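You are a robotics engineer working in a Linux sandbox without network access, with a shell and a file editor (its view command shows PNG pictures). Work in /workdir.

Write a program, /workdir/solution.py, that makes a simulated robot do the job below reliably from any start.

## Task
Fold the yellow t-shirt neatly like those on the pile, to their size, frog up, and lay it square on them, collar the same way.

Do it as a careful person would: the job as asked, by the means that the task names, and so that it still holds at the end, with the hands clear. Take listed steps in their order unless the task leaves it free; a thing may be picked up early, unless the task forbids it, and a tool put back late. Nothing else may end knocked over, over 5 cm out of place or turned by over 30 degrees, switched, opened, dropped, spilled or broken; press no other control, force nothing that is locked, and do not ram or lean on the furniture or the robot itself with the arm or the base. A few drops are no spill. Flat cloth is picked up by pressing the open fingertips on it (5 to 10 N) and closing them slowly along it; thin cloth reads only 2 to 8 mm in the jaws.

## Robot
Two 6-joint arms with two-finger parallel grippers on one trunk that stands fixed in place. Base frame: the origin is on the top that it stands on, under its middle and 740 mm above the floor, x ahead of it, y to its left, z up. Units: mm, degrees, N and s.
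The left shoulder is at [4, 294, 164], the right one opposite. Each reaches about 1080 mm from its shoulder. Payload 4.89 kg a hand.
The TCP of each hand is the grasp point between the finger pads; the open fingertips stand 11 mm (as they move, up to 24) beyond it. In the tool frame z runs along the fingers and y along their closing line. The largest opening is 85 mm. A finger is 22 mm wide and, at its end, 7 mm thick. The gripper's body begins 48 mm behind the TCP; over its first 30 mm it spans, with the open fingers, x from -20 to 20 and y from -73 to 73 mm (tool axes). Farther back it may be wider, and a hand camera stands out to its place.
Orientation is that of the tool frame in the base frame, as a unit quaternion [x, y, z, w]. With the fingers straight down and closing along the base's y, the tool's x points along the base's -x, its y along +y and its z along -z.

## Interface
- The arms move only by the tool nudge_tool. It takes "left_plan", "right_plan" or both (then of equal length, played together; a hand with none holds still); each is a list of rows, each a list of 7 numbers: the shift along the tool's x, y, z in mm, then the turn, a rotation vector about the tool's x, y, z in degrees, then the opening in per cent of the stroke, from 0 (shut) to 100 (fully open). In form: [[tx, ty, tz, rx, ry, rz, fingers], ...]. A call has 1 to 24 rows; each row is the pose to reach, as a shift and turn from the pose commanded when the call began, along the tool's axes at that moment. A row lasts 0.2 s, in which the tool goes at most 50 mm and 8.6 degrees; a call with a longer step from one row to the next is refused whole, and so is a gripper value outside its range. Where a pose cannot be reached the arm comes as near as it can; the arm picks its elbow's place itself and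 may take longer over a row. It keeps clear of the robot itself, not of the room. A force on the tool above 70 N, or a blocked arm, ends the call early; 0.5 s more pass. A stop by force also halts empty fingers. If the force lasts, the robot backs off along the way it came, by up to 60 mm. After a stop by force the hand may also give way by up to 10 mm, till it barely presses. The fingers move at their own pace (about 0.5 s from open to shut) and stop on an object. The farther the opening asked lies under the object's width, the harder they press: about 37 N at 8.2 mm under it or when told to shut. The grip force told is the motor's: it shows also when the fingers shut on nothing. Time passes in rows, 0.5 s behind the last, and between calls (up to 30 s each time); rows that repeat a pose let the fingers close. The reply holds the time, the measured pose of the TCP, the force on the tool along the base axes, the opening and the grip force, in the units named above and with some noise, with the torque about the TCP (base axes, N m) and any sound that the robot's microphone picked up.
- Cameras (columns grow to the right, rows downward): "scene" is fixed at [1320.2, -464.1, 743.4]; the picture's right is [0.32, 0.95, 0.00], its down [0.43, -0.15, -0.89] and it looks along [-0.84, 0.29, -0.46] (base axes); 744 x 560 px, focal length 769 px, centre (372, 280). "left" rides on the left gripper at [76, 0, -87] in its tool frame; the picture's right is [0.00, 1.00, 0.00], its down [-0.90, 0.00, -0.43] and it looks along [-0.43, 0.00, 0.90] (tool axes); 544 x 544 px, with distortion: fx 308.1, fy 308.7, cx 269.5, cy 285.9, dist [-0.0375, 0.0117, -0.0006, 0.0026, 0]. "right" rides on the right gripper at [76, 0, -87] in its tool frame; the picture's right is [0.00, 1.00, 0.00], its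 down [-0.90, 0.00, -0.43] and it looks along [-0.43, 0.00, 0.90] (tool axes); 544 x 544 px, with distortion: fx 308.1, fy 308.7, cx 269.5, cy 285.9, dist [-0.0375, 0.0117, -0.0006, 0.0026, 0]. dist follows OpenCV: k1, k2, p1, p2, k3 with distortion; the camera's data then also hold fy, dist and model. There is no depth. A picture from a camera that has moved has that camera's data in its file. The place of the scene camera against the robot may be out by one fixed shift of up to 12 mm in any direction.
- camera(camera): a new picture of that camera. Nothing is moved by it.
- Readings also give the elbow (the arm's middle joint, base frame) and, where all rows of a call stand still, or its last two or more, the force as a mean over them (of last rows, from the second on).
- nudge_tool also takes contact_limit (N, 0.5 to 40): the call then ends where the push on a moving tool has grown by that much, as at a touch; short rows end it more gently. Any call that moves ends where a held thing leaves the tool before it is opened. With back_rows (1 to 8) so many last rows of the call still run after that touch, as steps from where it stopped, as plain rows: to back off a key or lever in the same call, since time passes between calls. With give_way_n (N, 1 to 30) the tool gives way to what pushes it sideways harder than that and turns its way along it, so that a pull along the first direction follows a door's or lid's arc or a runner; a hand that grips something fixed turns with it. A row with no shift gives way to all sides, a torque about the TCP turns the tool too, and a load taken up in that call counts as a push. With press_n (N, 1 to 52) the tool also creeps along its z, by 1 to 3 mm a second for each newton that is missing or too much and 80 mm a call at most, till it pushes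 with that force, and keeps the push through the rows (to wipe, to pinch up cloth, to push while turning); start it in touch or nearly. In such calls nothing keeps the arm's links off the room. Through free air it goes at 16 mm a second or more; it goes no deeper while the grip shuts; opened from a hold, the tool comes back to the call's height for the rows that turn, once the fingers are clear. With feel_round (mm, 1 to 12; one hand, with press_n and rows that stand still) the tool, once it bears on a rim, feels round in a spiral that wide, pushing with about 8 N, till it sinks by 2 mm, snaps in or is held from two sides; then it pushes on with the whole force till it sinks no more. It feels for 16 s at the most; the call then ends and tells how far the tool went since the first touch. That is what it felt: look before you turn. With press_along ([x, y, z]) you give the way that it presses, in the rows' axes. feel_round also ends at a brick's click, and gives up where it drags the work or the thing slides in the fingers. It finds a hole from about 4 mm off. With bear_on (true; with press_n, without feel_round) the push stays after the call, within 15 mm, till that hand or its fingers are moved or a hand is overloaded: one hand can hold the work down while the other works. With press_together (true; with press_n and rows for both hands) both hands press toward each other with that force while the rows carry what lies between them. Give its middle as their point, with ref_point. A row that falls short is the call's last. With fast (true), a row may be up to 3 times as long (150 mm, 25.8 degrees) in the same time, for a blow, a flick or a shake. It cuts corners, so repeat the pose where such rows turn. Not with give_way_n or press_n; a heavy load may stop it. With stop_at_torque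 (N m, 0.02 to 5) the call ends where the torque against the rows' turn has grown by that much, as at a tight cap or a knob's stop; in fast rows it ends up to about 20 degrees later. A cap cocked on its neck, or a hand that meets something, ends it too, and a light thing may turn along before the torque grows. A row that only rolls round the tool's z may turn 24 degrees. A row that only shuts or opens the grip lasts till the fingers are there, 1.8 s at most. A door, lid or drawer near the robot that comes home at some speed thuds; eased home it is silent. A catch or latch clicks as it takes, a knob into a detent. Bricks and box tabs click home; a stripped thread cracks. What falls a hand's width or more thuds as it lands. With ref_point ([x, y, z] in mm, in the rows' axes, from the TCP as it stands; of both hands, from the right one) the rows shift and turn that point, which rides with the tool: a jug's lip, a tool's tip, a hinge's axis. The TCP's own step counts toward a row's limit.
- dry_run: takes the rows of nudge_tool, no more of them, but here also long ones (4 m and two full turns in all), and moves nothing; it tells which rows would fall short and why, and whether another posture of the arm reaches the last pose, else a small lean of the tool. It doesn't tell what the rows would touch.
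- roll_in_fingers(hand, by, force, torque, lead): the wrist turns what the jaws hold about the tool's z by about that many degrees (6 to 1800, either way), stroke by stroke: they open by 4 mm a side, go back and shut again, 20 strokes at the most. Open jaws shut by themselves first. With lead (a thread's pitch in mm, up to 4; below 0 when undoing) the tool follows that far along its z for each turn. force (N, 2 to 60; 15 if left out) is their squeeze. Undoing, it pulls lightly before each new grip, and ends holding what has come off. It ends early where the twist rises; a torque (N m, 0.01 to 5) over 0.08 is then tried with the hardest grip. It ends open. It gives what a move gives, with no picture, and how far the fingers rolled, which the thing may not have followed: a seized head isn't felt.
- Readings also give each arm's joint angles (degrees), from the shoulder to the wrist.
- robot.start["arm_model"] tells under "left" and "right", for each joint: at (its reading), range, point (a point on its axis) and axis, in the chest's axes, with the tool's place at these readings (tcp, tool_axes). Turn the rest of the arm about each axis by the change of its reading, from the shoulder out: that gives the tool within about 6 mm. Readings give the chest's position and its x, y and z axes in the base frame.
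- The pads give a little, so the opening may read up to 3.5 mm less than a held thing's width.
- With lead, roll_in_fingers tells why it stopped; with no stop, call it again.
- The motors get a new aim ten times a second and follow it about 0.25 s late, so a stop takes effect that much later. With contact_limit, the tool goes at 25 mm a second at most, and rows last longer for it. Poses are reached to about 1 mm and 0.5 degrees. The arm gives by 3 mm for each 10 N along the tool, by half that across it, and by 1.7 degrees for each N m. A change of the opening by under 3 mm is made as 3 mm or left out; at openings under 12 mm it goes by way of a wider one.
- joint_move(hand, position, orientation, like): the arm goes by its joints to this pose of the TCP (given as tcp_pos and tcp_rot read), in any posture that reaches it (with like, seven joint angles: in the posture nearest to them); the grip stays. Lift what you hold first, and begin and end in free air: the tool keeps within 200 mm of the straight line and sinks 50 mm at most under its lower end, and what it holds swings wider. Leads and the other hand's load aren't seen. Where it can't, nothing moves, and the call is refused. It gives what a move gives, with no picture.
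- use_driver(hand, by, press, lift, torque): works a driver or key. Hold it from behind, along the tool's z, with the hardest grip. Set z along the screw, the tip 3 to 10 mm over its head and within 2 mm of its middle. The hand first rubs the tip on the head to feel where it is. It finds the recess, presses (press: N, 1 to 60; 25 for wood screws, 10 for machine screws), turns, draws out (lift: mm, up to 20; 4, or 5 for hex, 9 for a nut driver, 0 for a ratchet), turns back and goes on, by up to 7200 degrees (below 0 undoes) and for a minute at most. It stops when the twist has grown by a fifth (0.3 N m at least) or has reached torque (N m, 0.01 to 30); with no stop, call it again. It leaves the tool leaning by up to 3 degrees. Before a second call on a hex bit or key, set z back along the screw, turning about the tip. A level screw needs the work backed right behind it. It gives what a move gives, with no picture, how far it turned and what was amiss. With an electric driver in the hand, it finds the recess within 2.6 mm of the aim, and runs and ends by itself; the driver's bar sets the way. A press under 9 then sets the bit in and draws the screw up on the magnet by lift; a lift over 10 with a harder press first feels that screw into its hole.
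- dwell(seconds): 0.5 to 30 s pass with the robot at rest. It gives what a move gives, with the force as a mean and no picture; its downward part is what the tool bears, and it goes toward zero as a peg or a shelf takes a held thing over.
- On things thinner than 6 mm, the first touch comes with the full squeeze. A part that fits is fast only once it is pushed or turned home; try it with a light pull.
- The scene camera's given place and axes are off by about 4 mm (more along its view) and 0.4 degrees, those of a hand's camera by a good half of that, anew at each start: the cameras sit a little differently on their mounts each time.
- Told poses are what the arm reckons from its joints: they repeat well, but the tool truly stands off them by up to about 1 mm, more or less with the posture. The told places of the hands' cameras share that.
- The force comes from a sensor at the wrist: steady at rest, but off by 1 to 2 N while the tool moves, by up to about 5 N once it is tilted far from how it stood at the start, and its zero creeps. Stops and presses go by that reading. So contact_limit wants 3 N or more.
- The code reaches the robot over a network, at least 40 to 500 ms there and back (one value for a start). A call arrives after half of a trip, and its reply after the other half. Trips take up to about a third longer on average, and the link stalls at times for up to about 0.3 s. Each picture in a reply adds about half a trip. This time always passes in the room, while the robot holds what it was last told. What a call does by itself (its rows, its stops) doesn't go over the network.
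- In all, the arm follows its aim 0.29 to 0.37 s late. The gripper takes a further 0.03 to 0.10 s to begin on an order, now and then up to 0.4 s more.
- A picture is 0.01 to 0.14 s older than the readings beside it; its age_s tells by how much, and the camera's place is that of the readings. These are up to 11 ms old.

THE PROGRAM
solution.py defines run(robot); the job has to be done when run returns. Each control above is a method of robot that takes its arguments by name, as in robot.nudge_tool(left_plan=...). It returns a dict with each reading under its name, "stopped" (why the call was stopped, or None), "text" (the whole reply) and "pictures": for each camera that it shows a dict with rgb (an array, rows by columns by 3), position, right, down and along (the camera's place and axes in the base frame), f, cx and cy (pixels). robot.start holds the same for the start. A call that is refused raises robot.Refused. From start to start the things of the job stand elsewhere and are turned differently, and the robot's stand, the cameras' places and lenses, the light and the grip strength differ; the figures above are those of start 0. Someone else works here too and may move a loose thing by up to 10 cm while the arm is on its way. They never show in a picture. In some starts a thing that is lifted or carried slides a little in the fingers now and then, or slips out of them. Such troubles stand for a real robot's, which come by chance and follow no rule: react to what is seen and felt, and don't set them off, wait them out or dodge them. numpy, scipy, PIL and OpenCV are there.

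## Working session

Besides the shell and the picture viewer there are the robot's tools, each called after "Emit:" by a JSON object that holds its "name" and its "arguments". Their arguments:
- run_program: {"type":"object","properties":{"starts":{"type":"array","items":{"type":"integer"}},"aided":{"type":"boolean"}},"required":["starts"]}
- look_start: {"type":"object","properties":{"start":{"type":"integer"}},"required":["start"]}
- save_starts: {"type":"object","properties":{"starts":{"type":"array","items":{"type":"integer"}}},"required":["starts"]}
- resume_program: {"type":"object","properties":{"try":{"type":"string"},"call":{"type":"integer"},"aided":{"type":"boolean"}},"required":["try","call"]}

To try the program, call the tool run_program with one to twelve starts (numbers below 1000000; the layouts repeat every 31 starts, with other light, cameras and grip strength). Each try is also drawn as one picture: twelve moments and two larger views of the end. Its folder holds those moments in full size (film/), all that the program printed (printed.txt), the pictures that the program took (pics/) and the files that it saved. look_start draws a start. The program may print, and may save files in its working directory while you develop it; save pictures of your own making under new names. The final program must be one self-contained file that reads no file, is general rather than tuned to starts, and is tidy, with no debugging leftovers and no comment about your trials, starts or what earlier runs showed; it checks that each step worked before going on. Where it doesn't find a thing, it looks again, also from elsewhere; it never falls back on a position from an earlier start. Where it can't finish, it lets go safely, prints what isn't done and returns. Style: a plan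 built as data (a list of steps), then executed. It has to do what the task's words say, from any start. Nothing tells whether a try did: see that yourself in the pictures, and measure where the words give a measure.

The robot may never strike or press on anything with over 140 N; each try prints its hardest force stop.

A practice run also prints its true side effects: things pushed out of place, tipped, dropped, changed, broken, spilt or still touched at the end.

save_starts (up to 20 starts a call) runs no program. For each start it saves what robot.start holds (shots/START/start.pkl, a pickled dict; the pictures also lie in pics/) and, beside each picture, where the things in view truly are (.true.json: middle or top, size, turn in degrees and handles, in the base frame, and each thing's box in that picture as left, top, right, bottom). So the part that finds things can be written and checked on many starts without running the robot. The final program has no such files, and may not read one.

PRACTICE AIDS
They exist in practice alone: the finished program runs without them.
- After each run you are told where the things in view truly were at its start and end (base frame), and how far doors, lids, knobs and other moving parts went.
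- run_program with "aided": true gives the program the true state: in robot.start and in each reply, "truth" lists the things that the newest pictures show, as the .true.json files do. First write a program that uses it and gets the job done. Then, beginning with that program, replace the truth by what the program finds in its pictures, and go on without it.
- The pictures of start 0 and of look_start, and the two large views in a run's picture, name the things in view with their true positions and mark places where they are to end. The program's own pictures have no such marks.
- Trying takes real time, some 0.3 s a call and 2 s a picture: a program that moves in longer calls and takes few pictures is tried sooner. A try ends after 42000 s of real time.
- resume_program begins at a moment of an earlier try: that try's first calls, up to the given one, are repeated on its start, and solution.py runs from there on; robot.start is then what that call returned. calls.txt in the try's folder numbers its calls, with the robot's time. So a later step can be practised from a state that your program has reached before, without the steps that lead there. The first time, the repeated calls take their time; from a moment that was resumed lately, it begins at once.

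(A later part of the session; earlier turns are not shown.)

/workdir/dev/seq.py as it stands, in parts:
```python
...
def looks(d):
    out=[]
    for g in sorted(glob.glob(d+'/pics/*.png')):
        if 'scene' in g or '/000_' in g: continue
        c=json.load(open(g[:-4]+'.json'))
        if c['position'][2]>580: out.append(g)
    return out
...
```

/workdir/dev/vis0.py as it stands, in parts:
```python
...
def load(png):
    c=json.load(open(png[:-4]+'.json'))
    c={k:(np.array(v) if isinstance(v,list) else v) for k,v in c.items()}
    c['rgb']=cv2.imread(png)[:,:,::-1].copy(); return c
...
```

```bash
cd /workdir && cat dev/handle.py dev/job.py dev/devwrap.py dev/r1.py; head -c 600 dev/keys.py; cat dev/ld.py dev/fake.py dev/seq.py dev/zoom.py
```

```text
# ---------------------------------------------------------------- handling cloth

PRESS = 7.0


@dataclass
class Grip:
    """One hand's part in a carry: where it pinches, the heading of its closing line, and where it goes from there.

    The yaws of the route count from the yaw of the pinch."""
    spot: np.ndarray
    closing: float
    route: list
    opening: float = 38.0
    top: float = 7.0
    lean: tuple = (0.0, 0.0)

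    def approach(self, yaw):
        return [Way(at(self.spot, self.top + rise), yaw, self.opening, self.lean, level=True) for rise in (60, 0)]

    def onward(self, yaw):
        return [replace(way, yaw=way.yaw + yaw) for way in self.route]


def assign(arms, choices, parking):
    """Picks among sets of grips, the hands for them and the hands' yaws what suits the arms best."""
    options = []
    for grips in choices:
        for hands in itertools.permutations(HANDS, len(grips)):
            spans = [np.linalg.norm(grip.spot - [60, 420 * SIDE[hand]]) for hand, grip in zip(hands, grips)]
            for yaws in itertools.product(*([wrap(grip.closing - 90), wrap(grip.closing + 90)] for grip in grips)):
                paths = {hand: grip.approach(yaw) + grip.onward(yaw) for hand, grip, yaw in zip(hands, grips, yaws)}
                count = len(paths[hands[0]])
                _, room, cost = arms.plan({hand: paths.get(hand, [parking[hand]] * count) for hand in HANDS})
                options.append((cost + 0.1 * sum(spans), room, dict(zip(hands, zip(grips, yaws)))))
    return min(options, key=lambda option: option[0])


# ---------------------------------------------------------------- the job

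def note(*text):
    pass


def eye_over(xy, height, tilt=12.0):
    """The hand's pose that puts its camera over a place."""
    return Way(at(xy, height) - tool_axes(0.0, (tilt, 0.0))[0] @ [76, 0, -87 - TIP], 0.0, STROKE, (tilt, 0.0), slack=15)


class Job:
    variant = 0

    def __init__(self, robot):
        self.arms = Arms(robot)
        self.pile = self.view = self.shirt = None
        self.edge = 550.0
        self.side = 1.0
        self.laid = None

    # ---- looking

    @property
    def near(self):
        return HANDS[int(self.side > 0)]

    @property
    def far(self):
        return HANDS[int(self.side < 0)]

    def parking(self):
        x, y = self.pile.middle
        return {self.near: eye_over((425, -170 * self.side), 600),
                self.far: eye_over((np.clip(x + 20, 290, 440), self.side * np.clip(abs(y), 270, 320)), 520)}

    def survey(self):
        for x, y in ((400, 240), (320, 300), (470, 180)):
            self.arms.move({hand: [eye_over((x, y * SIDE[hand]), 560)] for hand in HANDS})
            views = [TopView(self.arms.picture(hand), 4.0) for hand in HANDS]
            piles = [pile for pile in (find_pile(view, 42.0) for view in views) if pile]
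            if piles:
                self.pile, self.pile_frog = piles[0]
                self.side = np.sign(self.pile.middle[1])
                self.edge = min(view.far_edge() for view in views)
                note("pile", self.pile, "edge", self.edge)
                return True
        return False

    def off_pile(self, view):
        corners = self.pile.corners(8)
        shape = np.concatenate([view.shifted(corners, z) for z in (0, self.pile.height)])
        return view.cloth & ~paint(cv2.convexHull(shape.astype(np.float32))[:, 0])

    def look(self):
        poses = self.parking()
        for _ in range(3):
            self.arms.move({hand: [pose] for hand, pose in poses.items()})
            found = find_pile(TopView(self.arms.picture(self.far), 4.0), self.pile.height)
            if found:
                self.pile, self.pile_frog = found
            self.view = TopView(self.arms.picture(self.near), 4.0)
            parts = pieces(ndimage.binary_opening(self.off_pile(self.view), iterations=2), 4000)
            self.shirt = parts[0] if parts else None
            if parts and self.view.shows_all_of(self.shirt):
                break
            x, y = GRID[self.shirt].mean(0) if parts else (330, 0)
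            poses[self.near] = eye_over((np.clip(x + 70, 300, 500), -self.side * np.clip(-self.side * y, 20, 300)), 610)
        if self.shirt is None:
            raise Setback("the shirt is not in sight")

    # ---- room on the table

    def place_for(self, shape, angle, spread, x_wanted):
        """The pose near this heading in which a shape (points along and across it) lies best on the free table."""
        options = []
        middles = np.stack(np.meshgrid(np.arange(250, 500, 10), -self.side * np.arange(0, 320, 10)), -1).reshape(-1, 1, 2)
        for turn in np.arange(-spread, spread + 1, 5):
            points = middles + Box(np.zeros(2), angle + turn, 0, 0).point(*shape.T)
            x, y = points[..., 0], np.abs(points[..., 1])
            over = [35 - self.pile.distance(points), x - self.edge + 15, (y - 420) / 2,
                    (200 - np.hypot(x - 60, y - 420)) / 2, (150 - np.hypot(x, y)) / 2]
            cost = sum(np.maximum(part, 0).max(1) ** 2 for part in over) + 0.5 * turn ** 2
            cost += 0.01 * middles[:, 0, 1] ** 2 + 0.03 * (middles[:, 0, 0] - x_wanted) ** 2
            options.append((cost.min(), middles[cost.argmin(), 0].astype(float), angle + turn))
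        return min(options, key=lambda option: option[0])[1:]

    # ---- carrying

    def take(self, choices):
        """Pinches the best of these sets of grips; returns each hand's route."""
        parking = self.parking()
        cost, room, chosen = assign(self.arms, choices, parking)
        note("take cost %.0f room %.0f" % (cost, room), {h: (g.spot, round(y)) for h, (g, y) in chosen.items()})
        self.arms.move({hand: chosen[hand][0].approach(chosen[hand][1]) if hand in chosen else [parking[hand]] * 2
                        for hand in HANDS})
        self.pinch(chosen)
        if not all(self.arms.holds(hand) for hand in chosen):
            raise Setback("a pinch came up empty")
        return {hand: grip.onward(yaw) for hand, (grip, yaw) in chosen.items()}

    def pinch(self, hands):
        def rows(shares, creep):
            ways = [self.arms.pose[hand] for hand in hands]
            return {hand: np.array([replace(way, tip=way.tip + at(direction(way.yaw), 0) * creep * (k + 1), opening=way.opening * share).vector()
                                    for k, share in enumerate(shares)]) for hand, way in zip(hands, ways)}
        mode = self.variant % 3
        if mode == 0:
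            self.arms.send(rows([1, 1], 0), press_n=PRESS)
            self.arms.send(rows([0.75, 0.5, 0.25, 0], 0.4))
        elif mode == 1:
            self.arms.send(rows([1, 1, 1, 0.75, 0.5, 0.25, 0], 0.4), press_n=PRESS)
        else:
            self.arms.send(rows([1, 0], 0), press_n=PRESS)

    def let_go(self):
        ways = {hand: self.arms.pose[hand] for hand in HANDS}
        low = {hand: replace(way, tip=at(way.tip, min(way.tip[2], 80)), slack=45) if way.opening < 10 else way for hand, way in ways.items()}
        self.arms.move({hand: [way, replace(way, opening=60), replace(way, tip=at(way.tip, max(way.tip[2], 130)), opening=60)]
                        for hand, way in low.items()})

    @staticmethod
    def laying(end, travel, length, turn, drag):
        """The route that hangs cloth of this length up, lays it down so that it trails behind a place, and lets go."""
        places = [(-length - drag, length + 20), (-length - drag + 45, length - 20), (-55, 40)]
        route = [Way(at(end + travel * back, z), turn, 0.0) for back, z in places]
        return route + [Way(at(end, 6), turn, 0.0, slack=35), Way(at(end + travel * 8, 7), turn, 30.0, slack=35),
                        Way(at(end + travel * 25, 70), turn, 30.0)]

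    def lay_by_one(self, tip):
        spot, pointing = tip_grip(self.shirt, tip)
        shape = np.array([[-270, 60], [-270, -60], [-150, 80], [-150, -80], [0, 90], [0, -90], [200, 0]])
        middle, angle = self.place_for(shape, -90 * self.side, 30, 400)
        travel = direction(angle)
        turn = np.clip(wrap(angle - pointing, 180), -45, 45)
        route = [Way(at(spot, 200), 0.0, 0.0)] + self.laying(middle + 200 * travel, travel, 440, turn, 10)
        route[1].tip[2] += 40
        self.arms.move(self.take([[Grip(spot, pointing + 90, route, top=14)]]))
        self.laid = None

    def lay_by_two(self, spots, closings, end, travel, length, widest, top):
        span = np.linalg.norm(spots[0] - spots[1])
        choices = []
        for sign in (1, -1):
            aside = sign * across(travel)
            turn = wrap(heading(aside) - heading(spots[0] - spots[1]))
            if abs(turn) < 115:
                choices.append([Grip(spot, closing, [Way(at(spot, 110), 0.0, 0.0)]
                                     + self.laying(end + aside * half, travel, length, turn, 50), top=top)
                                for spot, closing, half in zip(spots, closings, (span / 2, -span / 2))])
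        routes = self.take(choices)
        outward = unit(routes["left"][1].tip - routes["right"][1].tip)
        taut = {hand: replace(route[1], tip=route[1].tip + SIDE[hand] * outward * max(widest - span, 0) / 2)
                for hand, route in routes.items()}
        self.arms.move({hand: route[:2] + [taut[hand]] for hand, route in routes.items()}, upto=2)
        if widest > span + 6:
            self.arms.move({hand: [replace(way, lean=self.arms.pose[hand].lean, slack=0, speed=5)]
                            for hand, way in taut.items()}, contact_limit=3.5)
        gained = np.linalg.norm(self.arms.pose["left"].tip - self.arms.pose["right"].tip) - 4 - span
        note("span", span, "gained", gained)
        self.arms.picture("scene")
        self.arms.move({hand: [replace(way, tip=way.tip + SIDE[hand] * outward * gained / 2) for way in route[2:]]
                        for hand, route in routes.items()})
        self.laid = (end, travel)

    def lay_by_ends(self, tips):
        spots, pointings = zip(*(tip_grip(self.shirt, tip) for tip in tips))
        shape = np.array([[165, 220], [165, -220], [60, 200], [60, -200], [0, 145], [0, -145], [-80, 145], [-80, -145], [-165, 145], [-165, -145]])
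        middle, angle = self.place_for(shape, 0.0, 20, 445)
        travel = direction(angle)
        self.lay_by_two(spots, [pointing + 90 for pointing in pointings], middle + 165 * travel, travel, 330, 430, 12)

    def lay_by_hem(self, body):
        mode = self.variant // 3 % 2
        inset = (24, 16) if mode == 0 else (18, 18)
        spots = [body.point(-body.length / 2 + inset[0], sign * (body.width / 2 - inset[1])) for sign in (1, -1)]
        closings = [body.angle, body.angle] if mode == 0 else [body.angle + 45, body.angle - 45]
        half = np.array([[-222, 145], [-130, 145], [-40, 145], [40, 195], [112, 225], [167, 135], [222, 55]])
        collar = 0.0 if abs(wrap(self.pile.angle)) > 90 else 180.0
        middle, angle = self.place_for(np.r_[half, half * [1, -1]], collar, 25, 395 if collar == 0 else 410)
        travel = -direction(angle)
        self.lay_by_two(spots, closings, middle + 205 * travel, travel, 425, 275, 7)

    def spread(self):
        for _ in range(5):
            self.look()
            body = find_body(self.shirt)
            ends = farthest_pair(self.shirt)
            note("body", body, "ends", ends, "area", self.shirt.sum() * PX ** 2, "frog", (self.view.frog & self.shirt).sum() * PX ** 2)
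            if body and body.length > 405:
                self.body = body
                return True
            try:
                if body:
                    self.lay_by_hem(body)
                elif self.laid:
                    rim = outline(self.shirt)
                    deepest = rim[(rim @ self.laid[1]).argmin()]
                    self.lay_by_ends((deepest, rim[np.linalg.norm(rim - deepest, axis=1).argmax()]))
                elif np.linalg.norm(ends[0] - ends[1]) > 340:
                    self.lay_by_ends(ends)
                else:
                    rim = outline(self.shirt)
                    self.lay_by_one(rim[np.linalg.norm(rim - GRID[self.shirt].mean(0), axis=1).argmax()])
            except Setback as setback:
                note("setback", setback)
                self.laid = None
                self.let_go()
        return False


import time, json
np.set_printoptions(precision=1, suppress=True, linewidth=200)
def note(*a):
    with open('log.txt','a') as f: print(*a,file=f)
class Logged:
    def __init__(s,robot): s.r=robot; s.start=robot.start; s.Refused=robot.Refused; s.n=0; s.t=robot.start.get('t',0)
    def nudge_tool(s,**kw):
        t0=time.time(); s.n+=1; o=s.r.nudge_tool(**kw)
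        hs=[h for h in HANDS if h+'_plan' in kw]
        note(f"#{s.n} t={o['t']:.1f} (+{o['t']-s.t:.1f}) real={time.time()-t0:.0f} rows={len(kw[hs[0]+'_plan'])}",{k:v for k,v in kw.items() if not k.endswith('plan')} or '',o['stopped'] or '')
        s.t=o['t']
        for h in hs:
            ax=Rotation.from_quat(o[h+'_tcp_rot']).as_matrix(); y,l=yaw_and_lean(ax)
            note(f"      {h} tip {np.array(o[h+'_tcp_pos'])+TIP*ax[:,2]} yaw {y:.0f} lean {l} F {o[h+'_force']} w {o[h+'_gripper_width']} gf {o[h+'_finger_force']}")
        return o
    def camera(s,**kw):
        s.n+=1; o=s.r.camera(**kw)
        tr=[x for x in o.get('truth',[]) or [] if x['name']=='yellow t-shirt']
        note(f"#{s.n} pic {kw['camera']}",json.dumps({k:v for k,v in tr[0].items() if k in('own_corners','lies_open','neck','top_z')}) if tr else '')
        return o
def which(robot):
    k=np.r_[robot.start['left_tcp_pos'],robot.start['right_tcp_pos']]
    return min(KEYS,key=lambda n:np.abs(k-KEYS[n]).sum())
def fold_side(job,body,sign,mode):
    out=across(direction(body.angle))*sign; f=90.
    loc=body.local(outline(job.shirt)); rim=outline(job.shirt)
    up=loc[:,0]>-20
    tip=rim[up][(loc[up,1]*sign).argmax()]
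    spot,pointing=tip_grip(job.shirt,tip,35)
    al,a=body.local(spot)*[1,sign]
    hw=body.width/2; h0=-body.length/2
    # closing, opening, inset side, inset hem, release lean
    cl,op,si,hi,ln=[(90,28,18,18,45),(0,36,9,24,45),(45,32,14,14,45),(0,36,9,24,0)][mode]
    grips=[]
    for (x,a,closing,op,m) in ((h0+hi,hw-si,body.angle-sign*cl,op,op/2*np.sin(np.radians(cl))),(al,a,pointing+90,38,0)):
        r=a-f-m/2; P=lambda d,z: at(body.point(x,sign*d),z)
        route=[Way(P(a-0.3*r,0.7*r+8),0,0,-out*ln*.2,slack=21),Way(P(a-r,0.85*r+12),0,0,-out*ln*.5,slack=21),Way(P(a-1.7*r,0.5*r+14),0,0,-out*ln*.8,slack=21),
               Way(P(a-2*r,14),0,0,-out*ln,slack=14),Way(P(a-2*r,16),0,24,-out*ln,slack=14),Way(P(a-2*r-30,40),0,24,-out*ln,slack=21),Way(P(a-2*r-30,90),0,24)]
        grips.append(Grip(body.point(x,sign*a),closing,route,op))
    routes=job.take([grips])
    job.arms.picture('left'); job.arms.picture('right')
    job.arms.move(routes,upto=4)
    job.arms.picture('left'); job.arms.picture('right'); job.arms.picture('scene')
    job.arms.move({h:r[4:] for h,r in routes.items()})
def run(robot):
    n=which(robot); note('start',n,time.time())
    job=Job(Logged(robot)); job.variant=[0,1,3,5,6,10,15,18,21,22,26,27].index(n)
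    note('variant',job.variant)
    try:
        job.survey(); ok=job.spread(); print(ok)
        job.arms.picture('scene')
        if ok:
            fold_side(job,job.body,1,job.variant%4); job.look()
    except (Setback,robot.Refused) as e:
        note('END',repr(e)); print('END',repr(e))
    note('wall',time.time())
KEYS={0: [601.1, 35.0, 290.5, 598.9, -434.0, 290.7], 1: [424.3, 485.1, 337.5, 474.7, -6.7, 340.4], 2: [531.4, 463.0, 362.6, 559.8, -39.0, 276.3], 3: [556.5, 67.9, 317.3, 470.1, -305.1, 342.5], 4: [463.9, 100.5, 359.7, 492.9, -344.8, 354.3], 5: [474.9, 11.6, 297.0, 555.8, -434.1, 357.1], 6: [554.0, 86.7, 334.8, 519.1, -480.5, 345.8], 7: [474.0, -5.6, 294.8, 518.8, -556.1, 361.6], 8: [560.0, 34.0, 316.8, 568.9, -378.7, 313.0], 9: [552.5, 96.1, 304.6, 609.3, -414.6, 332.9], 10: [557.4, 62.3, 287.4, 533.2, -451.3, 337.9], 11: [546.8, 124.5, 256.8, 571.7, -489.1, 302.3], 12: [554.2, 527.8, 340.9, 4import sys,glob,json,pickle,os,time; sys.path[:0]=['/workdir','/workdir/dev']
from vis0 import load, ortho
from montage import montage
def src(*names):
    g={}
    import types
    m=types.ModuleType('sol'); sys.modules['sol']=m
    exec(compile(''.join(open('/workdir/dev/'+n).read() for n in names),'sol','exec'),m.__dict__)
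    return m
import sys; sys.path.insert(0,'/workdir/dev')
from ld import *
import numpy as np, cv2
from scipy.spatial.transform import Rotation as Rot
class Refused(Exception): pass
class Fake:
    Refused=Refused
    def __init__(s,n):
        s.start=pickle.load(open(f'/workdir/shots/{n}/start.pkl','rb')); s.o=dict(s.start); s.o['t']=0.; s.o['stopped']=None; s.trace=[]
    def nudge_tool(s,**kw):
        o=dict(s.o)
        for h in ('left','right'):
            if h+'_plan' not in kw: continue
            P=np.array(kw[h+'_plan']); assert 1<=len(P)<=24
            Q=np.r_[np.zeros((1,6)),P[:,:6]]
            d=np.linalg.norm(np.diff(Q[:,:3],axis=0),axis=1); R=Rot.from_rotvec(Q[:,3:],degrees=True); a=np.degrees((R[:-1].inv()*R[1:]).magnitude())
            if d.max()>50 or a.max()>8.6: raise Refused(f'step {d.max():.1f} {a.max():.1f}')
            R0=Rot.from_quat(o[h+'_tcp_rot'])
            o[h+'_tcp_pos']=list(np.array(o[h+'_tcp_pos'])+R0.apply(P[-1,:3])); o[h+'_tcp_rot']=list((R0*R[-1]).as_quat())
            o[h+'_gripper_width']=max(3.,P[-1,6]*.85); n=len(P)
        o['t']+=0.2*n+0.7; s.o=o; return o
    def camera(s,camera): return {'pictures':{camera:None}}
def layouts():
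    L={}
    known={0:(307,285,214),1:(163,-189,1),21:(286,-324,-31),22:(323,-313,-31),24:(254,-268,8),6:(284,313,202)}
    for n in range(31):
        T=[t for g in glob.glob(f'/workdir/shots/{n}/pics/*.true.json') for t in json.load(open(g))['things']]
        p=[t for t in T if t['name'].startswith('folded')]; sh=[t for t in T if t['name']=='yellow t-shirt']
        p=(*p[0]['centre'][:2],p[0]['yaw']+90) if p else known.get(n)
        B=n in (1,2,12,15,16,17,21,22,24,29,30)
        edge=700 if B or n in(27,28) else 550 if n==26 else 600 if n in(5,7,20) else 645
        L[n]=(p,sh[0] if sh else None,edge)
    return L
if __name__=='__main__':
    for n,(p,s,e) in layouts().items(): print(n,p,s and s['centre'],e)
# seq.py out starts... : ortho views of the shirt camera at every look, one row per run
import sys; sys.path.insert(0,'/workdir/dev')
from ld import *
import numpy as np, cv2
def looks(d):
    out=[]
    for g in sorted(glob.glob(d+'/pics/*.png')):
        if 'scene' in g or '/000_' in g: continue
        c=json.load(open(g[:-4]+'.json'))
        if c['position'][2]>580: out.append(g)
    return out
if __name__=='__main__':
    cols=int(sys.argv[1]); ims=[];lab=[]
    for d in sys.argv[2:]:
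        L=looks(d)[:cols]
        for g in L: ims.append(ortho(load(g),x0=60,x1=740,y0=-480,y1=480,s=2)[:,:,::-1].copy()); lab.append(g[5:].replace('pics/',''))
        for k in range(cols-len(L)): ims.append(np.zeros_like(ims[0])); lab.append('')
    montage(ims,'/workdir/view/a.png',cols,1900//cols,lab)
# zoom.py cols files... : ortho at 1 mm/px round the shirt
import sys; sys.path.insert(0,'/workdir/dev')
from ld import *
import numpy as np, cv2
cols=int(sys.argv[1]); ims=[];lab=[]
for g in sys.argv[2:]:
    g,*c=g.split(':'); x,y=map(float,c[:2]) if c else (420,0); h=float(c[2]) if len(c)>2 else 300
    ims.append(ortho(load(g),x0=x-h,x1=x+h,y0=y-h,y1=y+h,s=h/300)[:,:,::-1].copy()); lab.append(g[5:].replace('pics/',''))
montage(ims,'/workdir/view/a.png',cols,min(600,1900//cols),lab)
```

View /workdir/start0/pics/000_scene.png

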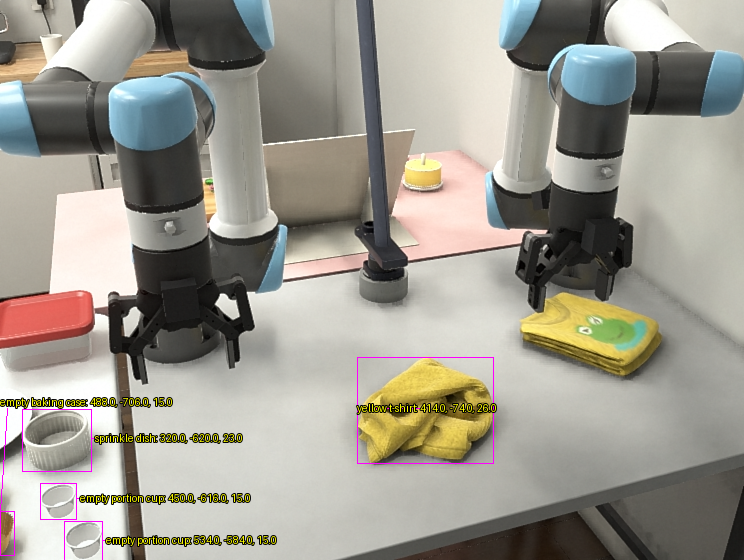

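```bash
cd /workdir && ls runs && python3 dev/seq.py 7 runs/007_start0 runs/007_start1 runs/007_start3 runs/007_start5 runs/007_start6 runs/007_start10; cat dev/vis0.py montage.py; cat /tmp/t.py; cat /tmp/h.py
```

```text
002_start1
004_start0
005_start0
005_start3
005_start6
006_start0
006_start1
006_start10
006_start11
006_start18
006_start21
006_start22
006_start24
006_start3
006_start4
006_start6
006_start8
007_start0
007_start1
007_start10
007_start15
007_start18
007_start21
007_start22
007_start26
007_start27
007_start3
007_start5
007_start6
import json,cv2,numpy as np,glob,os
def load(png):
    c=json.load(open(png[:-4]+'.json'))
    c={k:(np.array(v) if isinstance(v,list) else v) for k,v in c.items()}
    c['rgb']=cv2.imread(png)[:,:,::-1].copy(); return c
def project(c,P):
    d=np.asarray(P,float)-c['position']; z=d@c['along']; x=d@c['right']/z; y=d@c['down']/z
    if 'dist' in c:
        k1,k2,p1,p2,k3=c['dist']; r=x*x+y*y; g=1+k1*r+k2*r*r+k3*r**3
        x,y=x*g+2*p1*x*y+p2*(r+2*x*x),y*g+p1*(r+2*y*y)+2*p2*x*y
    return np.stack([c['f']*x+c['cx'],c.get('fy',c['f'])*y+c['cy']],-1)
def ortho(c,z=4,x0=0,x1=700,y0=-560,y1=560,s=1.):
    X,Y=np.meshgrid(np.arange(x0,x1,s),np.arange(y0,y1,s),indexing='ij')
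    uv=project(c,np.stack([X,Y,np.full_like(X,z)],-1)).astype('f')
    return cv2.remap(c['rgb'],uv[...,0],uv[...,1],cv2.INTER_CUBIC)
import sys,cv2,numpy as np
def montage(files,out,cols=4,w=496,labels=None):
    ims=[]
    for i,f in enumerate(files):
        im=cv2.imread(f) if isinstance(f,str) else f
        im=cv2.resize(im,(w,int(im.shape[0]*w/im.shape[1])),interpolation=cv2.INTER_AREA)
        l=labels[i] if labels else (f[-28:] if isinstance(f,str) else str(i))
        cv2.putText(im,l,(4,14),0,0.45,(0,0,255),1)
        ims.append(im)
    h=max(i.shape[0] for i in ims)
    ims=[np.pad(i,((0,h-i.shape[0]),(0,0),(0,0))) for i in ims]
    while len(ims)%cols: ims.append(np.zeros_like(ims[0]))
    cv2.imwrite(out,np.vstack([np.hstack(ims[i:i+cols]) for i in range(0,len(ims),cols)]))
if __name__=='__main__':
    montage(sys.argv[4:],sys.argv[1],int(sys.argv[2]),int(sys.argv[3]))
import sys; sys.path.insert(0,'/workdir/dev')
from fake import *
np.set_printoptions(precision=0,suppress=True,linewidth=220)
S=src("core.py","vision.py","handle.py","job.py","r1.py")
out=[]
S.note=lambda *a: out.append(' '.join(map(str,a)))
op=S.Arms.plan
def move(self,paths,upto=None,**o):
    rows,room,c=self.plan(paths,upto)
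    if room<0: out.append('ROOM %.0f %s'%(room,{h:p[-1].tip for h,p in paths.items()}))
    self.send(rows,**o)
S.Arms.move=move
for n,(p,sh,edge) in layouts().items():
    if p is None or (len(sys.argv)>1 and str(n) not in sys.argv[1:]): continue
    out.clear(); f=Fake(n); j=S.Job(f); t0=time.time()
    j.arms.move({h:[S.eye_over((400,240*S.SIDE[h]),560)] for h in S.HANDS})
    j.pile=S.Box(np.array(p[:2],float),p[2],210,176,42); j.side=np.sign(p[1]); j.edge=edge
    park=lambda: j.arms.move({h:[w] for h,w in j.parking().items()})
    pf=j.place_for; last=[]
    def place(*a):
        r=pf(*a); last[:]=r; out.append(f'place {r[0]} {r[1]:.0f}'); return r
    j.place_for=place
    park(); j.shirt=S.paint(np.array(sh['corners'])[:,:2]); rim=S.outline(j.shirt)
    j.lay_by_one(np.array(sh['own_corners'][3][:2])+0*rim[0]) if 0 else j.lay_by_one(rim[np.linalg.norm(rim-sh['own_corners'][3][:2],axis=1).argmin()])
    park(); b=S.Box(last[0],last[1],0,0); j.shirt=S.paint(b.point(np.array([-195,-100,215,-100]),np.array([0,80,0,-80])))
    j.lay_by_ends(S.farthest_pair(j.shirt)); park()
    j.lay_by_hem(S.Box(last[0],last[1],340,290)); park()
    b=S.Box(last[0],last[1],445,290); half=np.array([[-222, 145], [40, 145], [40, 195], [112, 225], [167, 135], [222, 55]]); j.shirt=S.paint(b.point(*np.r_[half,half[::-1]*[1,-1]].T)); S.fold_side(j,b,1,n%4); park()
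    print(n,p,'t=%.0f cpu=%.1f'%(f.o['t'],time.time()-t0),' | '.join(o.split('{')[0] if o.startswith('take') else o for o in out if not o.startswith('span')))
import sys; sys.path.insert(0,'/workdir/dev')
from ld import *
from seq import looks
import numpy as np, cv2
np.set_printoptions(precision=0,suppress=True)
S=src('core.py','vision.py')
ims=[];lab=[]
for d in sys.argv[1:]:
  for g in looks(d)[1:]:
    v=S.TopView(load(g),4.); P=S.pieces(v.cloth,30000)
    P=[p for p in P if v.shows_all_of(p)]
    if not P: continue
    m=P[0]; F=S.find_hem(v,m)
    if not F: continue
    im=np.clip(v.colour[:,:,::-1]*150,0,255).astype('u1').copy()
    px=lambda p: tuple(int(q) for q in ((p-S.ORIGIN)/S.PX)[::-1])
    for sc,a,b in F:
        cv2.line(im,px(a),px(b),(0,0,255),1); cv2.putText(im,'%.0f'%(sc*1000),px((a+b)/2),0,0.6,(255,0,0),2)
    for t in F[0][1:]:
        sp,cl=S.tip_grip(m,t); h=19.5*S.direction(cl); cv2.line(im,px(sp-h),px(sp+h),(0,0,0),2)
    ims.append(im[40:,60:480]); lab.append(g[5:].replace('pics/',''))
montage(ims,'view/a.png',5,380,lab)
```

View /workdir/view/a.png

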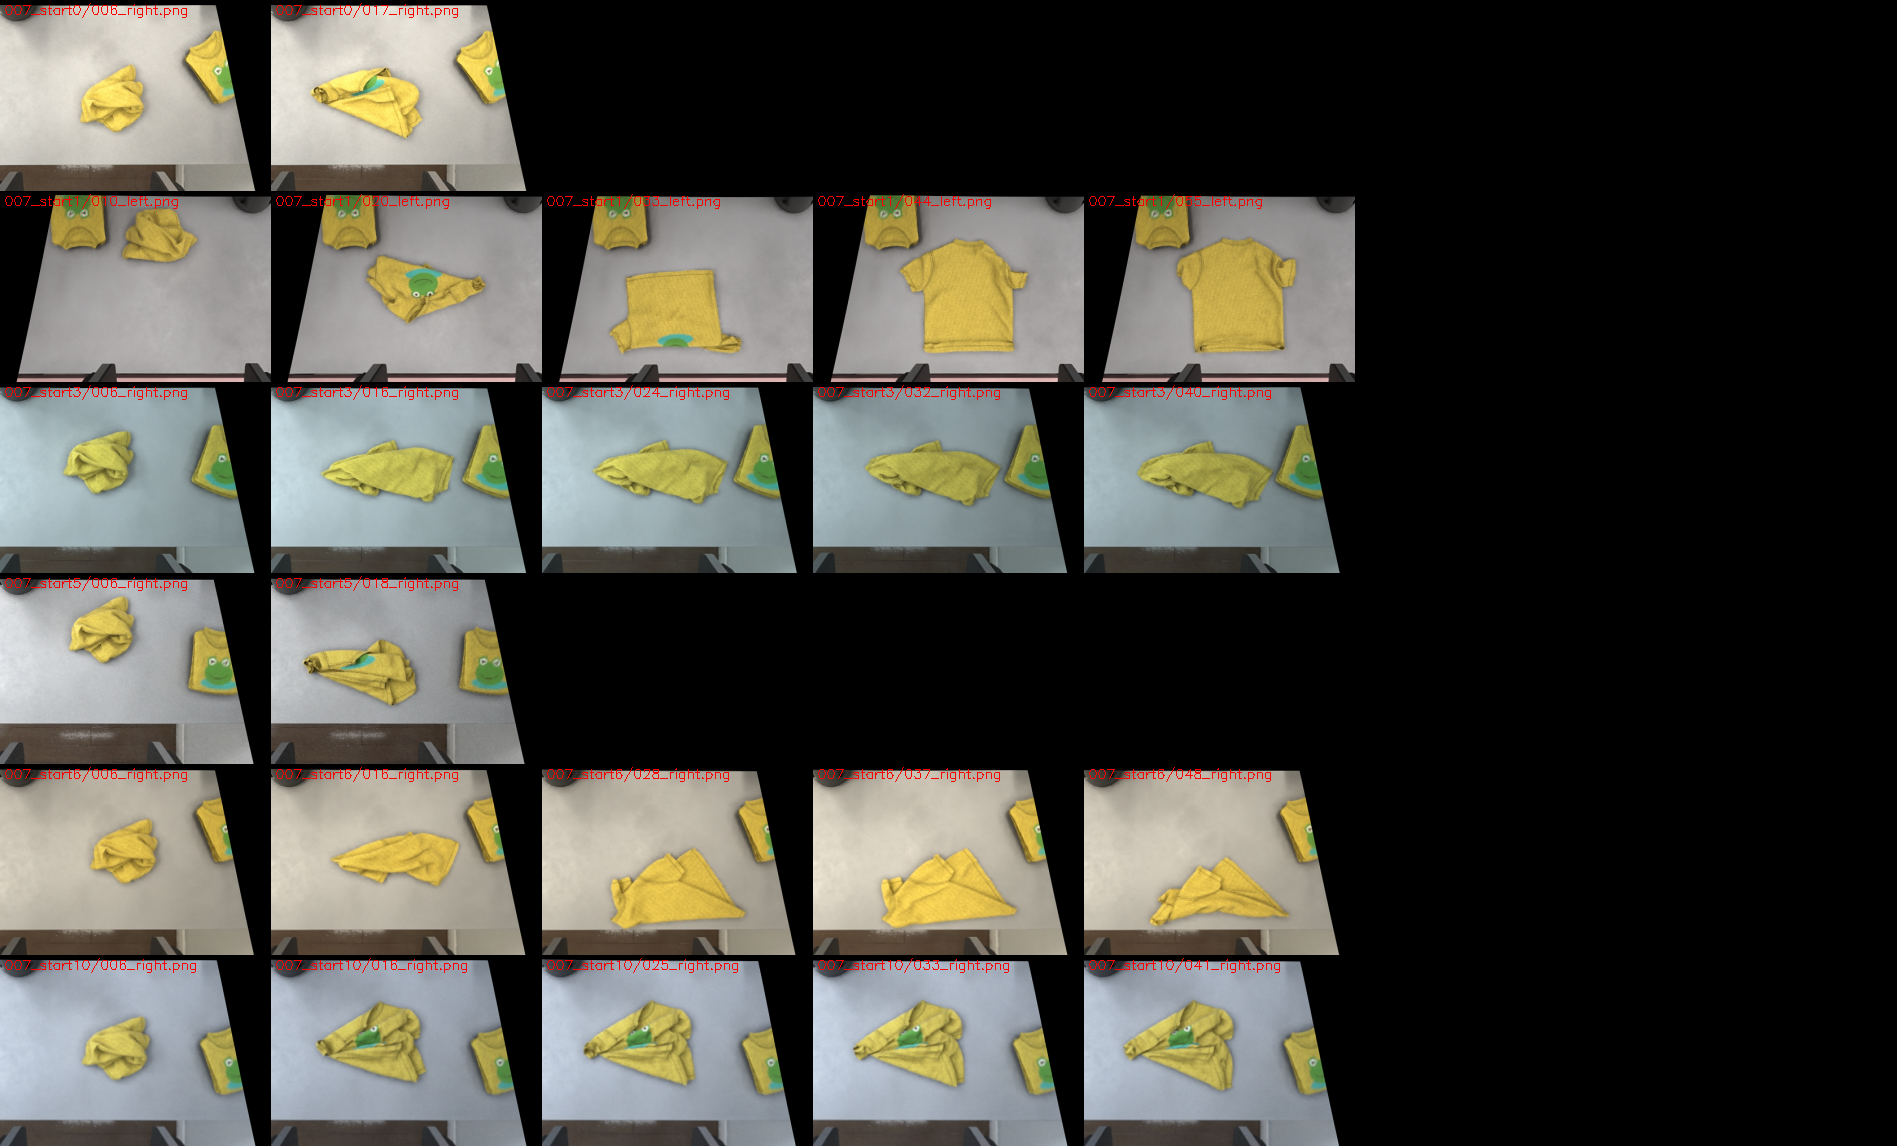

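```bash
cd /workdir && grep -h "span" runs/007_*/log.txt | head -30; python3 - <<'E'
import pickle,numpy as np
np.set_printoptions(precision=1,suppress=True)
for n in (0,1,2,5,7,12,20,26,27,28):
    s=pickle.load(open(f'shots/{n}/start.pkl','rb')); c=s['pictures']['scene']; print(n,np.array(c['position']),np.array(c['along']),c['f'])
print([ (j['range']) for j in s['arm_model']['left']['joints']] if 'joints' in s['arm_model']['left'] else s['arm_model']['left'])
E
grep -v "^      " runs/007_start1/log.txt | cut -c1-170 | sed -n 1,80p
```

```text
span 388.8707740648275 gained 35.72113241910614
span 274.9397334982879 gained -3.0952026126326473
span 280.0064101905601 gained -2.762935577901942
span 278.31596800680427 gained -2.469769853327989
span 377.85169306057054 gained 44.66041036854165
span 322.11965478218104 gained 47.3510516821496
span 268.4130489842277 gained 2.087424603706154
span 231.9776110050987 gained 37.0925103412298
span 359.95270757981837 gained 65.86515168450626
span 270.88760157425713 gained -3.544144222464695
span 435.1025406100732 gained -3.16917033947675
span 475.81575208542057 gained -2.4410963013272067
span 421.2584363017028 gained 4.2079862712853355
span 454.4382668230481 gained -3.484819146271775
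0 [1320.2 -464.1  743.4] [-0.8  0.3 -0.5] 769.3
1 [758.2 509.9 753.1] [-0.6 -0.5 -0.6] 769.3
2 [ 205.  -269.8  862.7] [ 0.1  0.6 -0.8] 676.7
5 [ 966.7 -301.8  655.3] [-0.9  0.1 -0.5] 769.3
7 [ 958.3 -227.2  686.2] [-0.8 -0.1 -0.6] 644.6
12 [924.  532.5 669.1] [-0.8 -0.4 -0.5] 769.3
20 [ 921.5 -463.6  749.4] [-0.7  0.3 -0.7] 680.9
26 [ 853.5 -414.1  589.3] [-0.8  0.4 -0.5] 769.3
27 [1026.3 -351.   565.1] [-0.9  0.2 -0.5] 754.2
28 [287.6 325.7 750.9] [ 0.2 -0.7 -0.7] 769.3
{'at': [24.04, 15.86, 0.0, 80.21, 96.08, 90.04, 24.02], 'range': [[-170.0, 170.0], [-95.0, 112.0], [0.0, 0.0], [2.0, 164.0], [-66.0, 273.0], [-170.0, 170.0], [-175.0, 175.0]], 'point': [[60.0, 420.0, 0.0], [3.8, 294.0, 0.0], [3.8, 294.0, 0.0], [163.2, 366.3, 408.9], [519.2, 207.5, 367.4], [467.5, 91.5, 367.4], [558.9, 50.8, 267.4]], 'axis': [[0.0, 0.0, -1.0], [0.4073, 0.9133, 0.0], [0.0, 0.0, 0.0], [0.4073, 0.9133, 0.0], [-0.4073, -0.9133, 0.0], [0.9133, -0.4073, 0.0002], [-0.0005, -0.0006, 1.0]], 'slides': [False, False, False, False, False, False, False], 'tcp': [558.9, 50.9, 125.4], 'tool_axes': [[-1.0, 0.0003, -0.0005], [0.0003, 1.0, 0.0006], [0.0005, 0.0006, -1.0]]}
start 1 1798428086.5264454
variant 1
#1 t=3.2 (+3.2) real=8 rows=7  
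#2 pic left {"top_z": 73.0, "own_corners": [[245.0, 68.0, 1.0], [228.0, 133.0, 1.0], [217.0, 174.0, 5.0], [272.0, -10.0, 1.0]], "lies_open": 0.24, "neck": [261.0, 190.0, 
#3 pic right {"top_z": 73.0, "own_corners": [[245.0, 68.0, 1.0], [228.0, 133.0, 1.0], [217.0, 174.0, 5.0], [272.0, -10.0, 1.0]], "lies_open": 0.24, "neck": [261.0, 190.0,
#4 t=6.0 (+2.8) real=5 rows=3  
#5 pic left {"top_z": 73.0, "own_corners": [[245.0, 68.0, 1.0], [228.0, 133.0, 1.0], [217.0, 174.0, 5.0], [272.0, -10.0, 1.0]], "lies_open": 0.24, "neck": [261.0, 190.0, 
#6 pic right {"top_z": 73.0, "own_corners": [[245.0, 68.0, 1.0], [228.0, 133.0, 1.0], [217.0, 174.0, 5.0], [272.0, -10.0, 1.0]], "lies_open": 0.24, "neck": [261.0, 190.0,
pile Box(middle=array([ 162.2, -190.1]), angle=-0.2471722562740979, length=np.float64(204.80342886320585), width=np.float64(181.12125798912666), height=42.0) edge 703.0
#7 t=9.0 (+3.0) real=6 rows=4  
#8 pic right {"top_z": 73.0, "own_corners": [[245.0, 68.0, 1.0], [228.0, 133.0, 1.0], [217.0, 174.0, 5.0], [272.0, -10.0, 1.0]], "lies_open": 0.24, "neck": [261.0, 190.0,
#9 pic left {"top_z": 73.0, "own_corners": [[245.0, 68.0, 1.0], [228.0, 133.0, 1.0], [217.0, 174.0, 5.0], [272.0, -10.0, 1.0]], "lies_open": 0.24, "neck": [261.0, 190.0, 
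body None ends (array([290., -46.]), array([232., 218.])) area 35724.0 frog 0.0
take cost 468 room 11 {'right': (array([284.2, -31.8]), -57)}
#10 t=15.2 (+6.2) real=58 rows=11  
#11 t=19.3 (+4.1) real=175 rows=7 {'press_n': 7.0} 
#12 t=23.6 (+4.3) real=219 rows=16  
#13 t=27.8 (+4.2) real=199 rows=16  
#14 t=31.5 (+3.7) real=17 rows=13  
#15 pic right {"top_z": 46.0, "own_corners": [[317.0, 70.0, 11.0], [356.0, -76.0, 1.0], [402.0, -102.0, 1.0], [399.0, 240.0, 20.0]], "lies_open": 0.37, "neck": [496.0, 48
#16 pic left {"top_z": 46.0, "own_corners": [[317.0, 70.0, 11.0], [356.0, -76.0, 1.0], [402.0, -102.0, 1.0], [399.0, 240.0, 20.0]], "lies_open": 0.37, "neck": [496.0, 48.
body None ends (array([ 374., -142.]), array([396., 278.])) area 54672.0 frog 6604.0
take cost 594 room 9 {'right': (array([ 370.5, -126.2]), -80), 'left': (array([394.8, 262. ]), 91)}
#17 t=37.9 (+6.4) real=23 rows=15  
#18 t=51.8 (+13.9) real=496 rows=7 {'press_n': 7.0} 
#19 t=55.0 (+3.2) real=161 rows=10  
#20 t=57.0 (+2.0) real=108 rows=5 {'contact_limit': 3.5} 
span 388.8707740648275 gained 35.72113241910614
#21 pic scene {"top_z": 377.0, "own_corners": [[213.0, 103.0, 98.0], [232.0, -175.0, 107.0], [235.0, -242.0, 293.0], [227.0, 181.0, 371.0]], "lies_open": 0.15, "neck": [2
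#22 t=61.9 (+4.9) real=170 rows=16  
#23 t=65.7 (+3.8) real=12 rows=14  
#24 pic right {"top_z": 30.0, "own_corners": [[344.0, 130.0, 10.0], [364.0, -177.0, 7.0], [552.0, -227.0, 7.0], [630.0, 206.0, 7.0]], "lies_open": 0.63, "neck": [562.0, -
#25 pic left {"top_z": 30.0, "own_corners": [[344.0, 130.0, 10.0], [364.0, -177.0, 7.0], [552.0, -227.0, 7.0], [630.0, 206.0, 7.0]], "lies_open": 0.63, "neck": [562.0, -2
body Box(middle=array([504.9, -17.6]), angle=4.484606009544625, length=np.float64(290.75414571733114), width=np.float64(306.9397334982879), height=0.0) ends (array([ 372.
take cost 759 room 10 {'left': (array([373.2, 109.9]), -86), 'right': (array([ 394.7, -164.2]), -86)}
#26 t=72.4 (+6.7) real=30 rows=14  
#27 t=80.9 (+8.5) real=226 rows=7 {'press_n': 7.0} 
#28 t=84.6 (+3.7) real=108 rows=13  
span 274.9397334982879 gained -3.0952026126326473
#29 pic scene {"top_z": 459.0, "own_corners": [[130.0, 231.0, 432.0], [135.0, -81.0, 442.0], [170.0, -117.0, 132.0], [145.0, 251.0, 139.0]], "lies_open": 0.15, "neck": [1
#30 t=90.0 (+5.4) real=119 rows=19  
#31 t=93.8 (+3.8) real=11 rows=13  
#32 pic right {"top_z": 32.0, "own_corners": [[595.0, 233.0, 21.0], [597.0, -80.0, 14.0], [330.0, -158.0, 9.0], [373.0, 258.0, 1.0]], "lies_open": 0.84, "neck": [237.0, 7
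#33 pic left {"top_z": 32.0, "own_corners": [[595.0, 233.0, 21.0], [597.0, -80.0, 14.0], [330.0, -158.0, 9.0], [373.0, 258.0, 1.0]], "lies_open": 0.84, "neck": [237.0, 76
body Box(middle=array([428.6,  71.3]), angle=179.6327243926619, length=np.float64(396.7226183731306), width=np.float64(312.00641019056), height=0.0) ends (array([ 338., -
take cost 783 room 11 {'right': (array([602.1, -69.8]), 90), 'left': (array([603.9, 210.2]), 90)}
#34 t=100.8 (+7.0) real=24 rows=15  
#35 t=104.6 (+3.8) real=126 rows=7 {'press_n': 7.0} 
#36 t=109.0 (+4.4) real=120 rows=16  
span 280.0064101905601 gained -2.762935577901942
#37 pic scene {"top_z": 471.0, "own_corners": [[147.0, 237.0, 462.0], [143.0, -63.0, 466.0], [165.0, -97.0, 158.0], [125.0, 226.0, 151.0]], "lies_open": 0.13, "neck": [12
#38 t=114.4 (+5.4) real=95 rows=19  
#39 t=118.1 (+3.7) real=12 rows=13  
#40 pic right {"top_z": 32.0, "own_corners": [[609.0, 231.0, 31.0], [620.0, -54.0, 27.0], [343.0, -141.0, 1.0], [300.0, 258.0, 6.0]], "lies_open": 0.86, "neck": [233.0, 6
#41 pic left {"top_z": 32.0, "own_corners": [[609.0, 231.0, 31.0], [620.0, -54.0, 27.0], [343.0, -141.0, 1.0], [300.0, 258.0, 6.0]], "lies_open": 0.86, "neck": [233.0, 65
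body Box(middle=array([425.5,  64. ]), angle=-177.41420565757554, length=np.float64(399.34780280878977), width=np.float64(310.3159680068043), height=0.0) ends (array([ 30
take cost 768 room 10 {'right': (array([607.3, -67.1]), -87), 'left': (array([594.7, 210.9]), -87)}
#42 t=124.8 (+6.7) real=20 rows=14  
#43 t=128.2 (+3.4) real=81 rows=7 {'press_n': 7.0} 
#44 t=132.5 (+4.3) real=113 rows=16  
span 278.31596800680427 gained -2.469769853327989
#45 pic scene {"top_z": 461.0, "own_corners": [[151.0, 231.0, 443.0], [152.0, -53.0, 447.0], [159.0, -108.0, 157.0], [144.0, 258.0, 153.0]], "lies_open": 0.12, "neck": [1
#46 t=138.1 (+5.6) real=119 rows=19  
#47 pic scene {"top_z": 32.0, "own_corners": [[662.0, 230.0, 8.0], [654.0, -54.0, 15.0], [345.0, -150.0, 6.0], [334.0, 286.0, 3.0]], "lies_open": 0.92, "neck": [257.0, 74
wall 1798431040.084879
```

```bash
cd /workdir && ls runs/007_start1/pics runs/007_start18/pics | grep png | tr '\n' ' '; python3 dev/zoom.py 3 runs/007_start1/pics/044_left.png:430:110 $(python3 -c "
import sys; sys.path.insert(0,'dev')
from seq import looks
for d,y in ((18,-130),(22,130)):
    L=looks('runs/007_start%d'%d)
    print(L[-2]+':420:%d'%y, L[-1]+':420:%d'%y)
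") runs/007_start0/pics/005_left.png:307:285:150
```

```text
000_left.png 000_right.png 000_scene.png 002_left.png 003_right.png 006_left.png 007_right.png 009_right.png 010_left.png 019_right.png 020_left.png 028_scene.png 032_right.png 033_left.png 039_scene.png 043_right.png 044_left.png 050_scene.png 054_right.png 055_left.png 061_scene.png 063_scene.png 000_left.png 000_right.png 000_scene.png 002_left.png 003_right.png 006_left.png 007_right.png 016_left.png 017_right.png 025_scene.png 029_left.png 030_right.png 037_scene.png 041_left.png 042_right.png 044_scene.png 048_left.png 049_right.png 051_left.png 052_right.png 054_scene.png 058_left.png 059_right.png 
```

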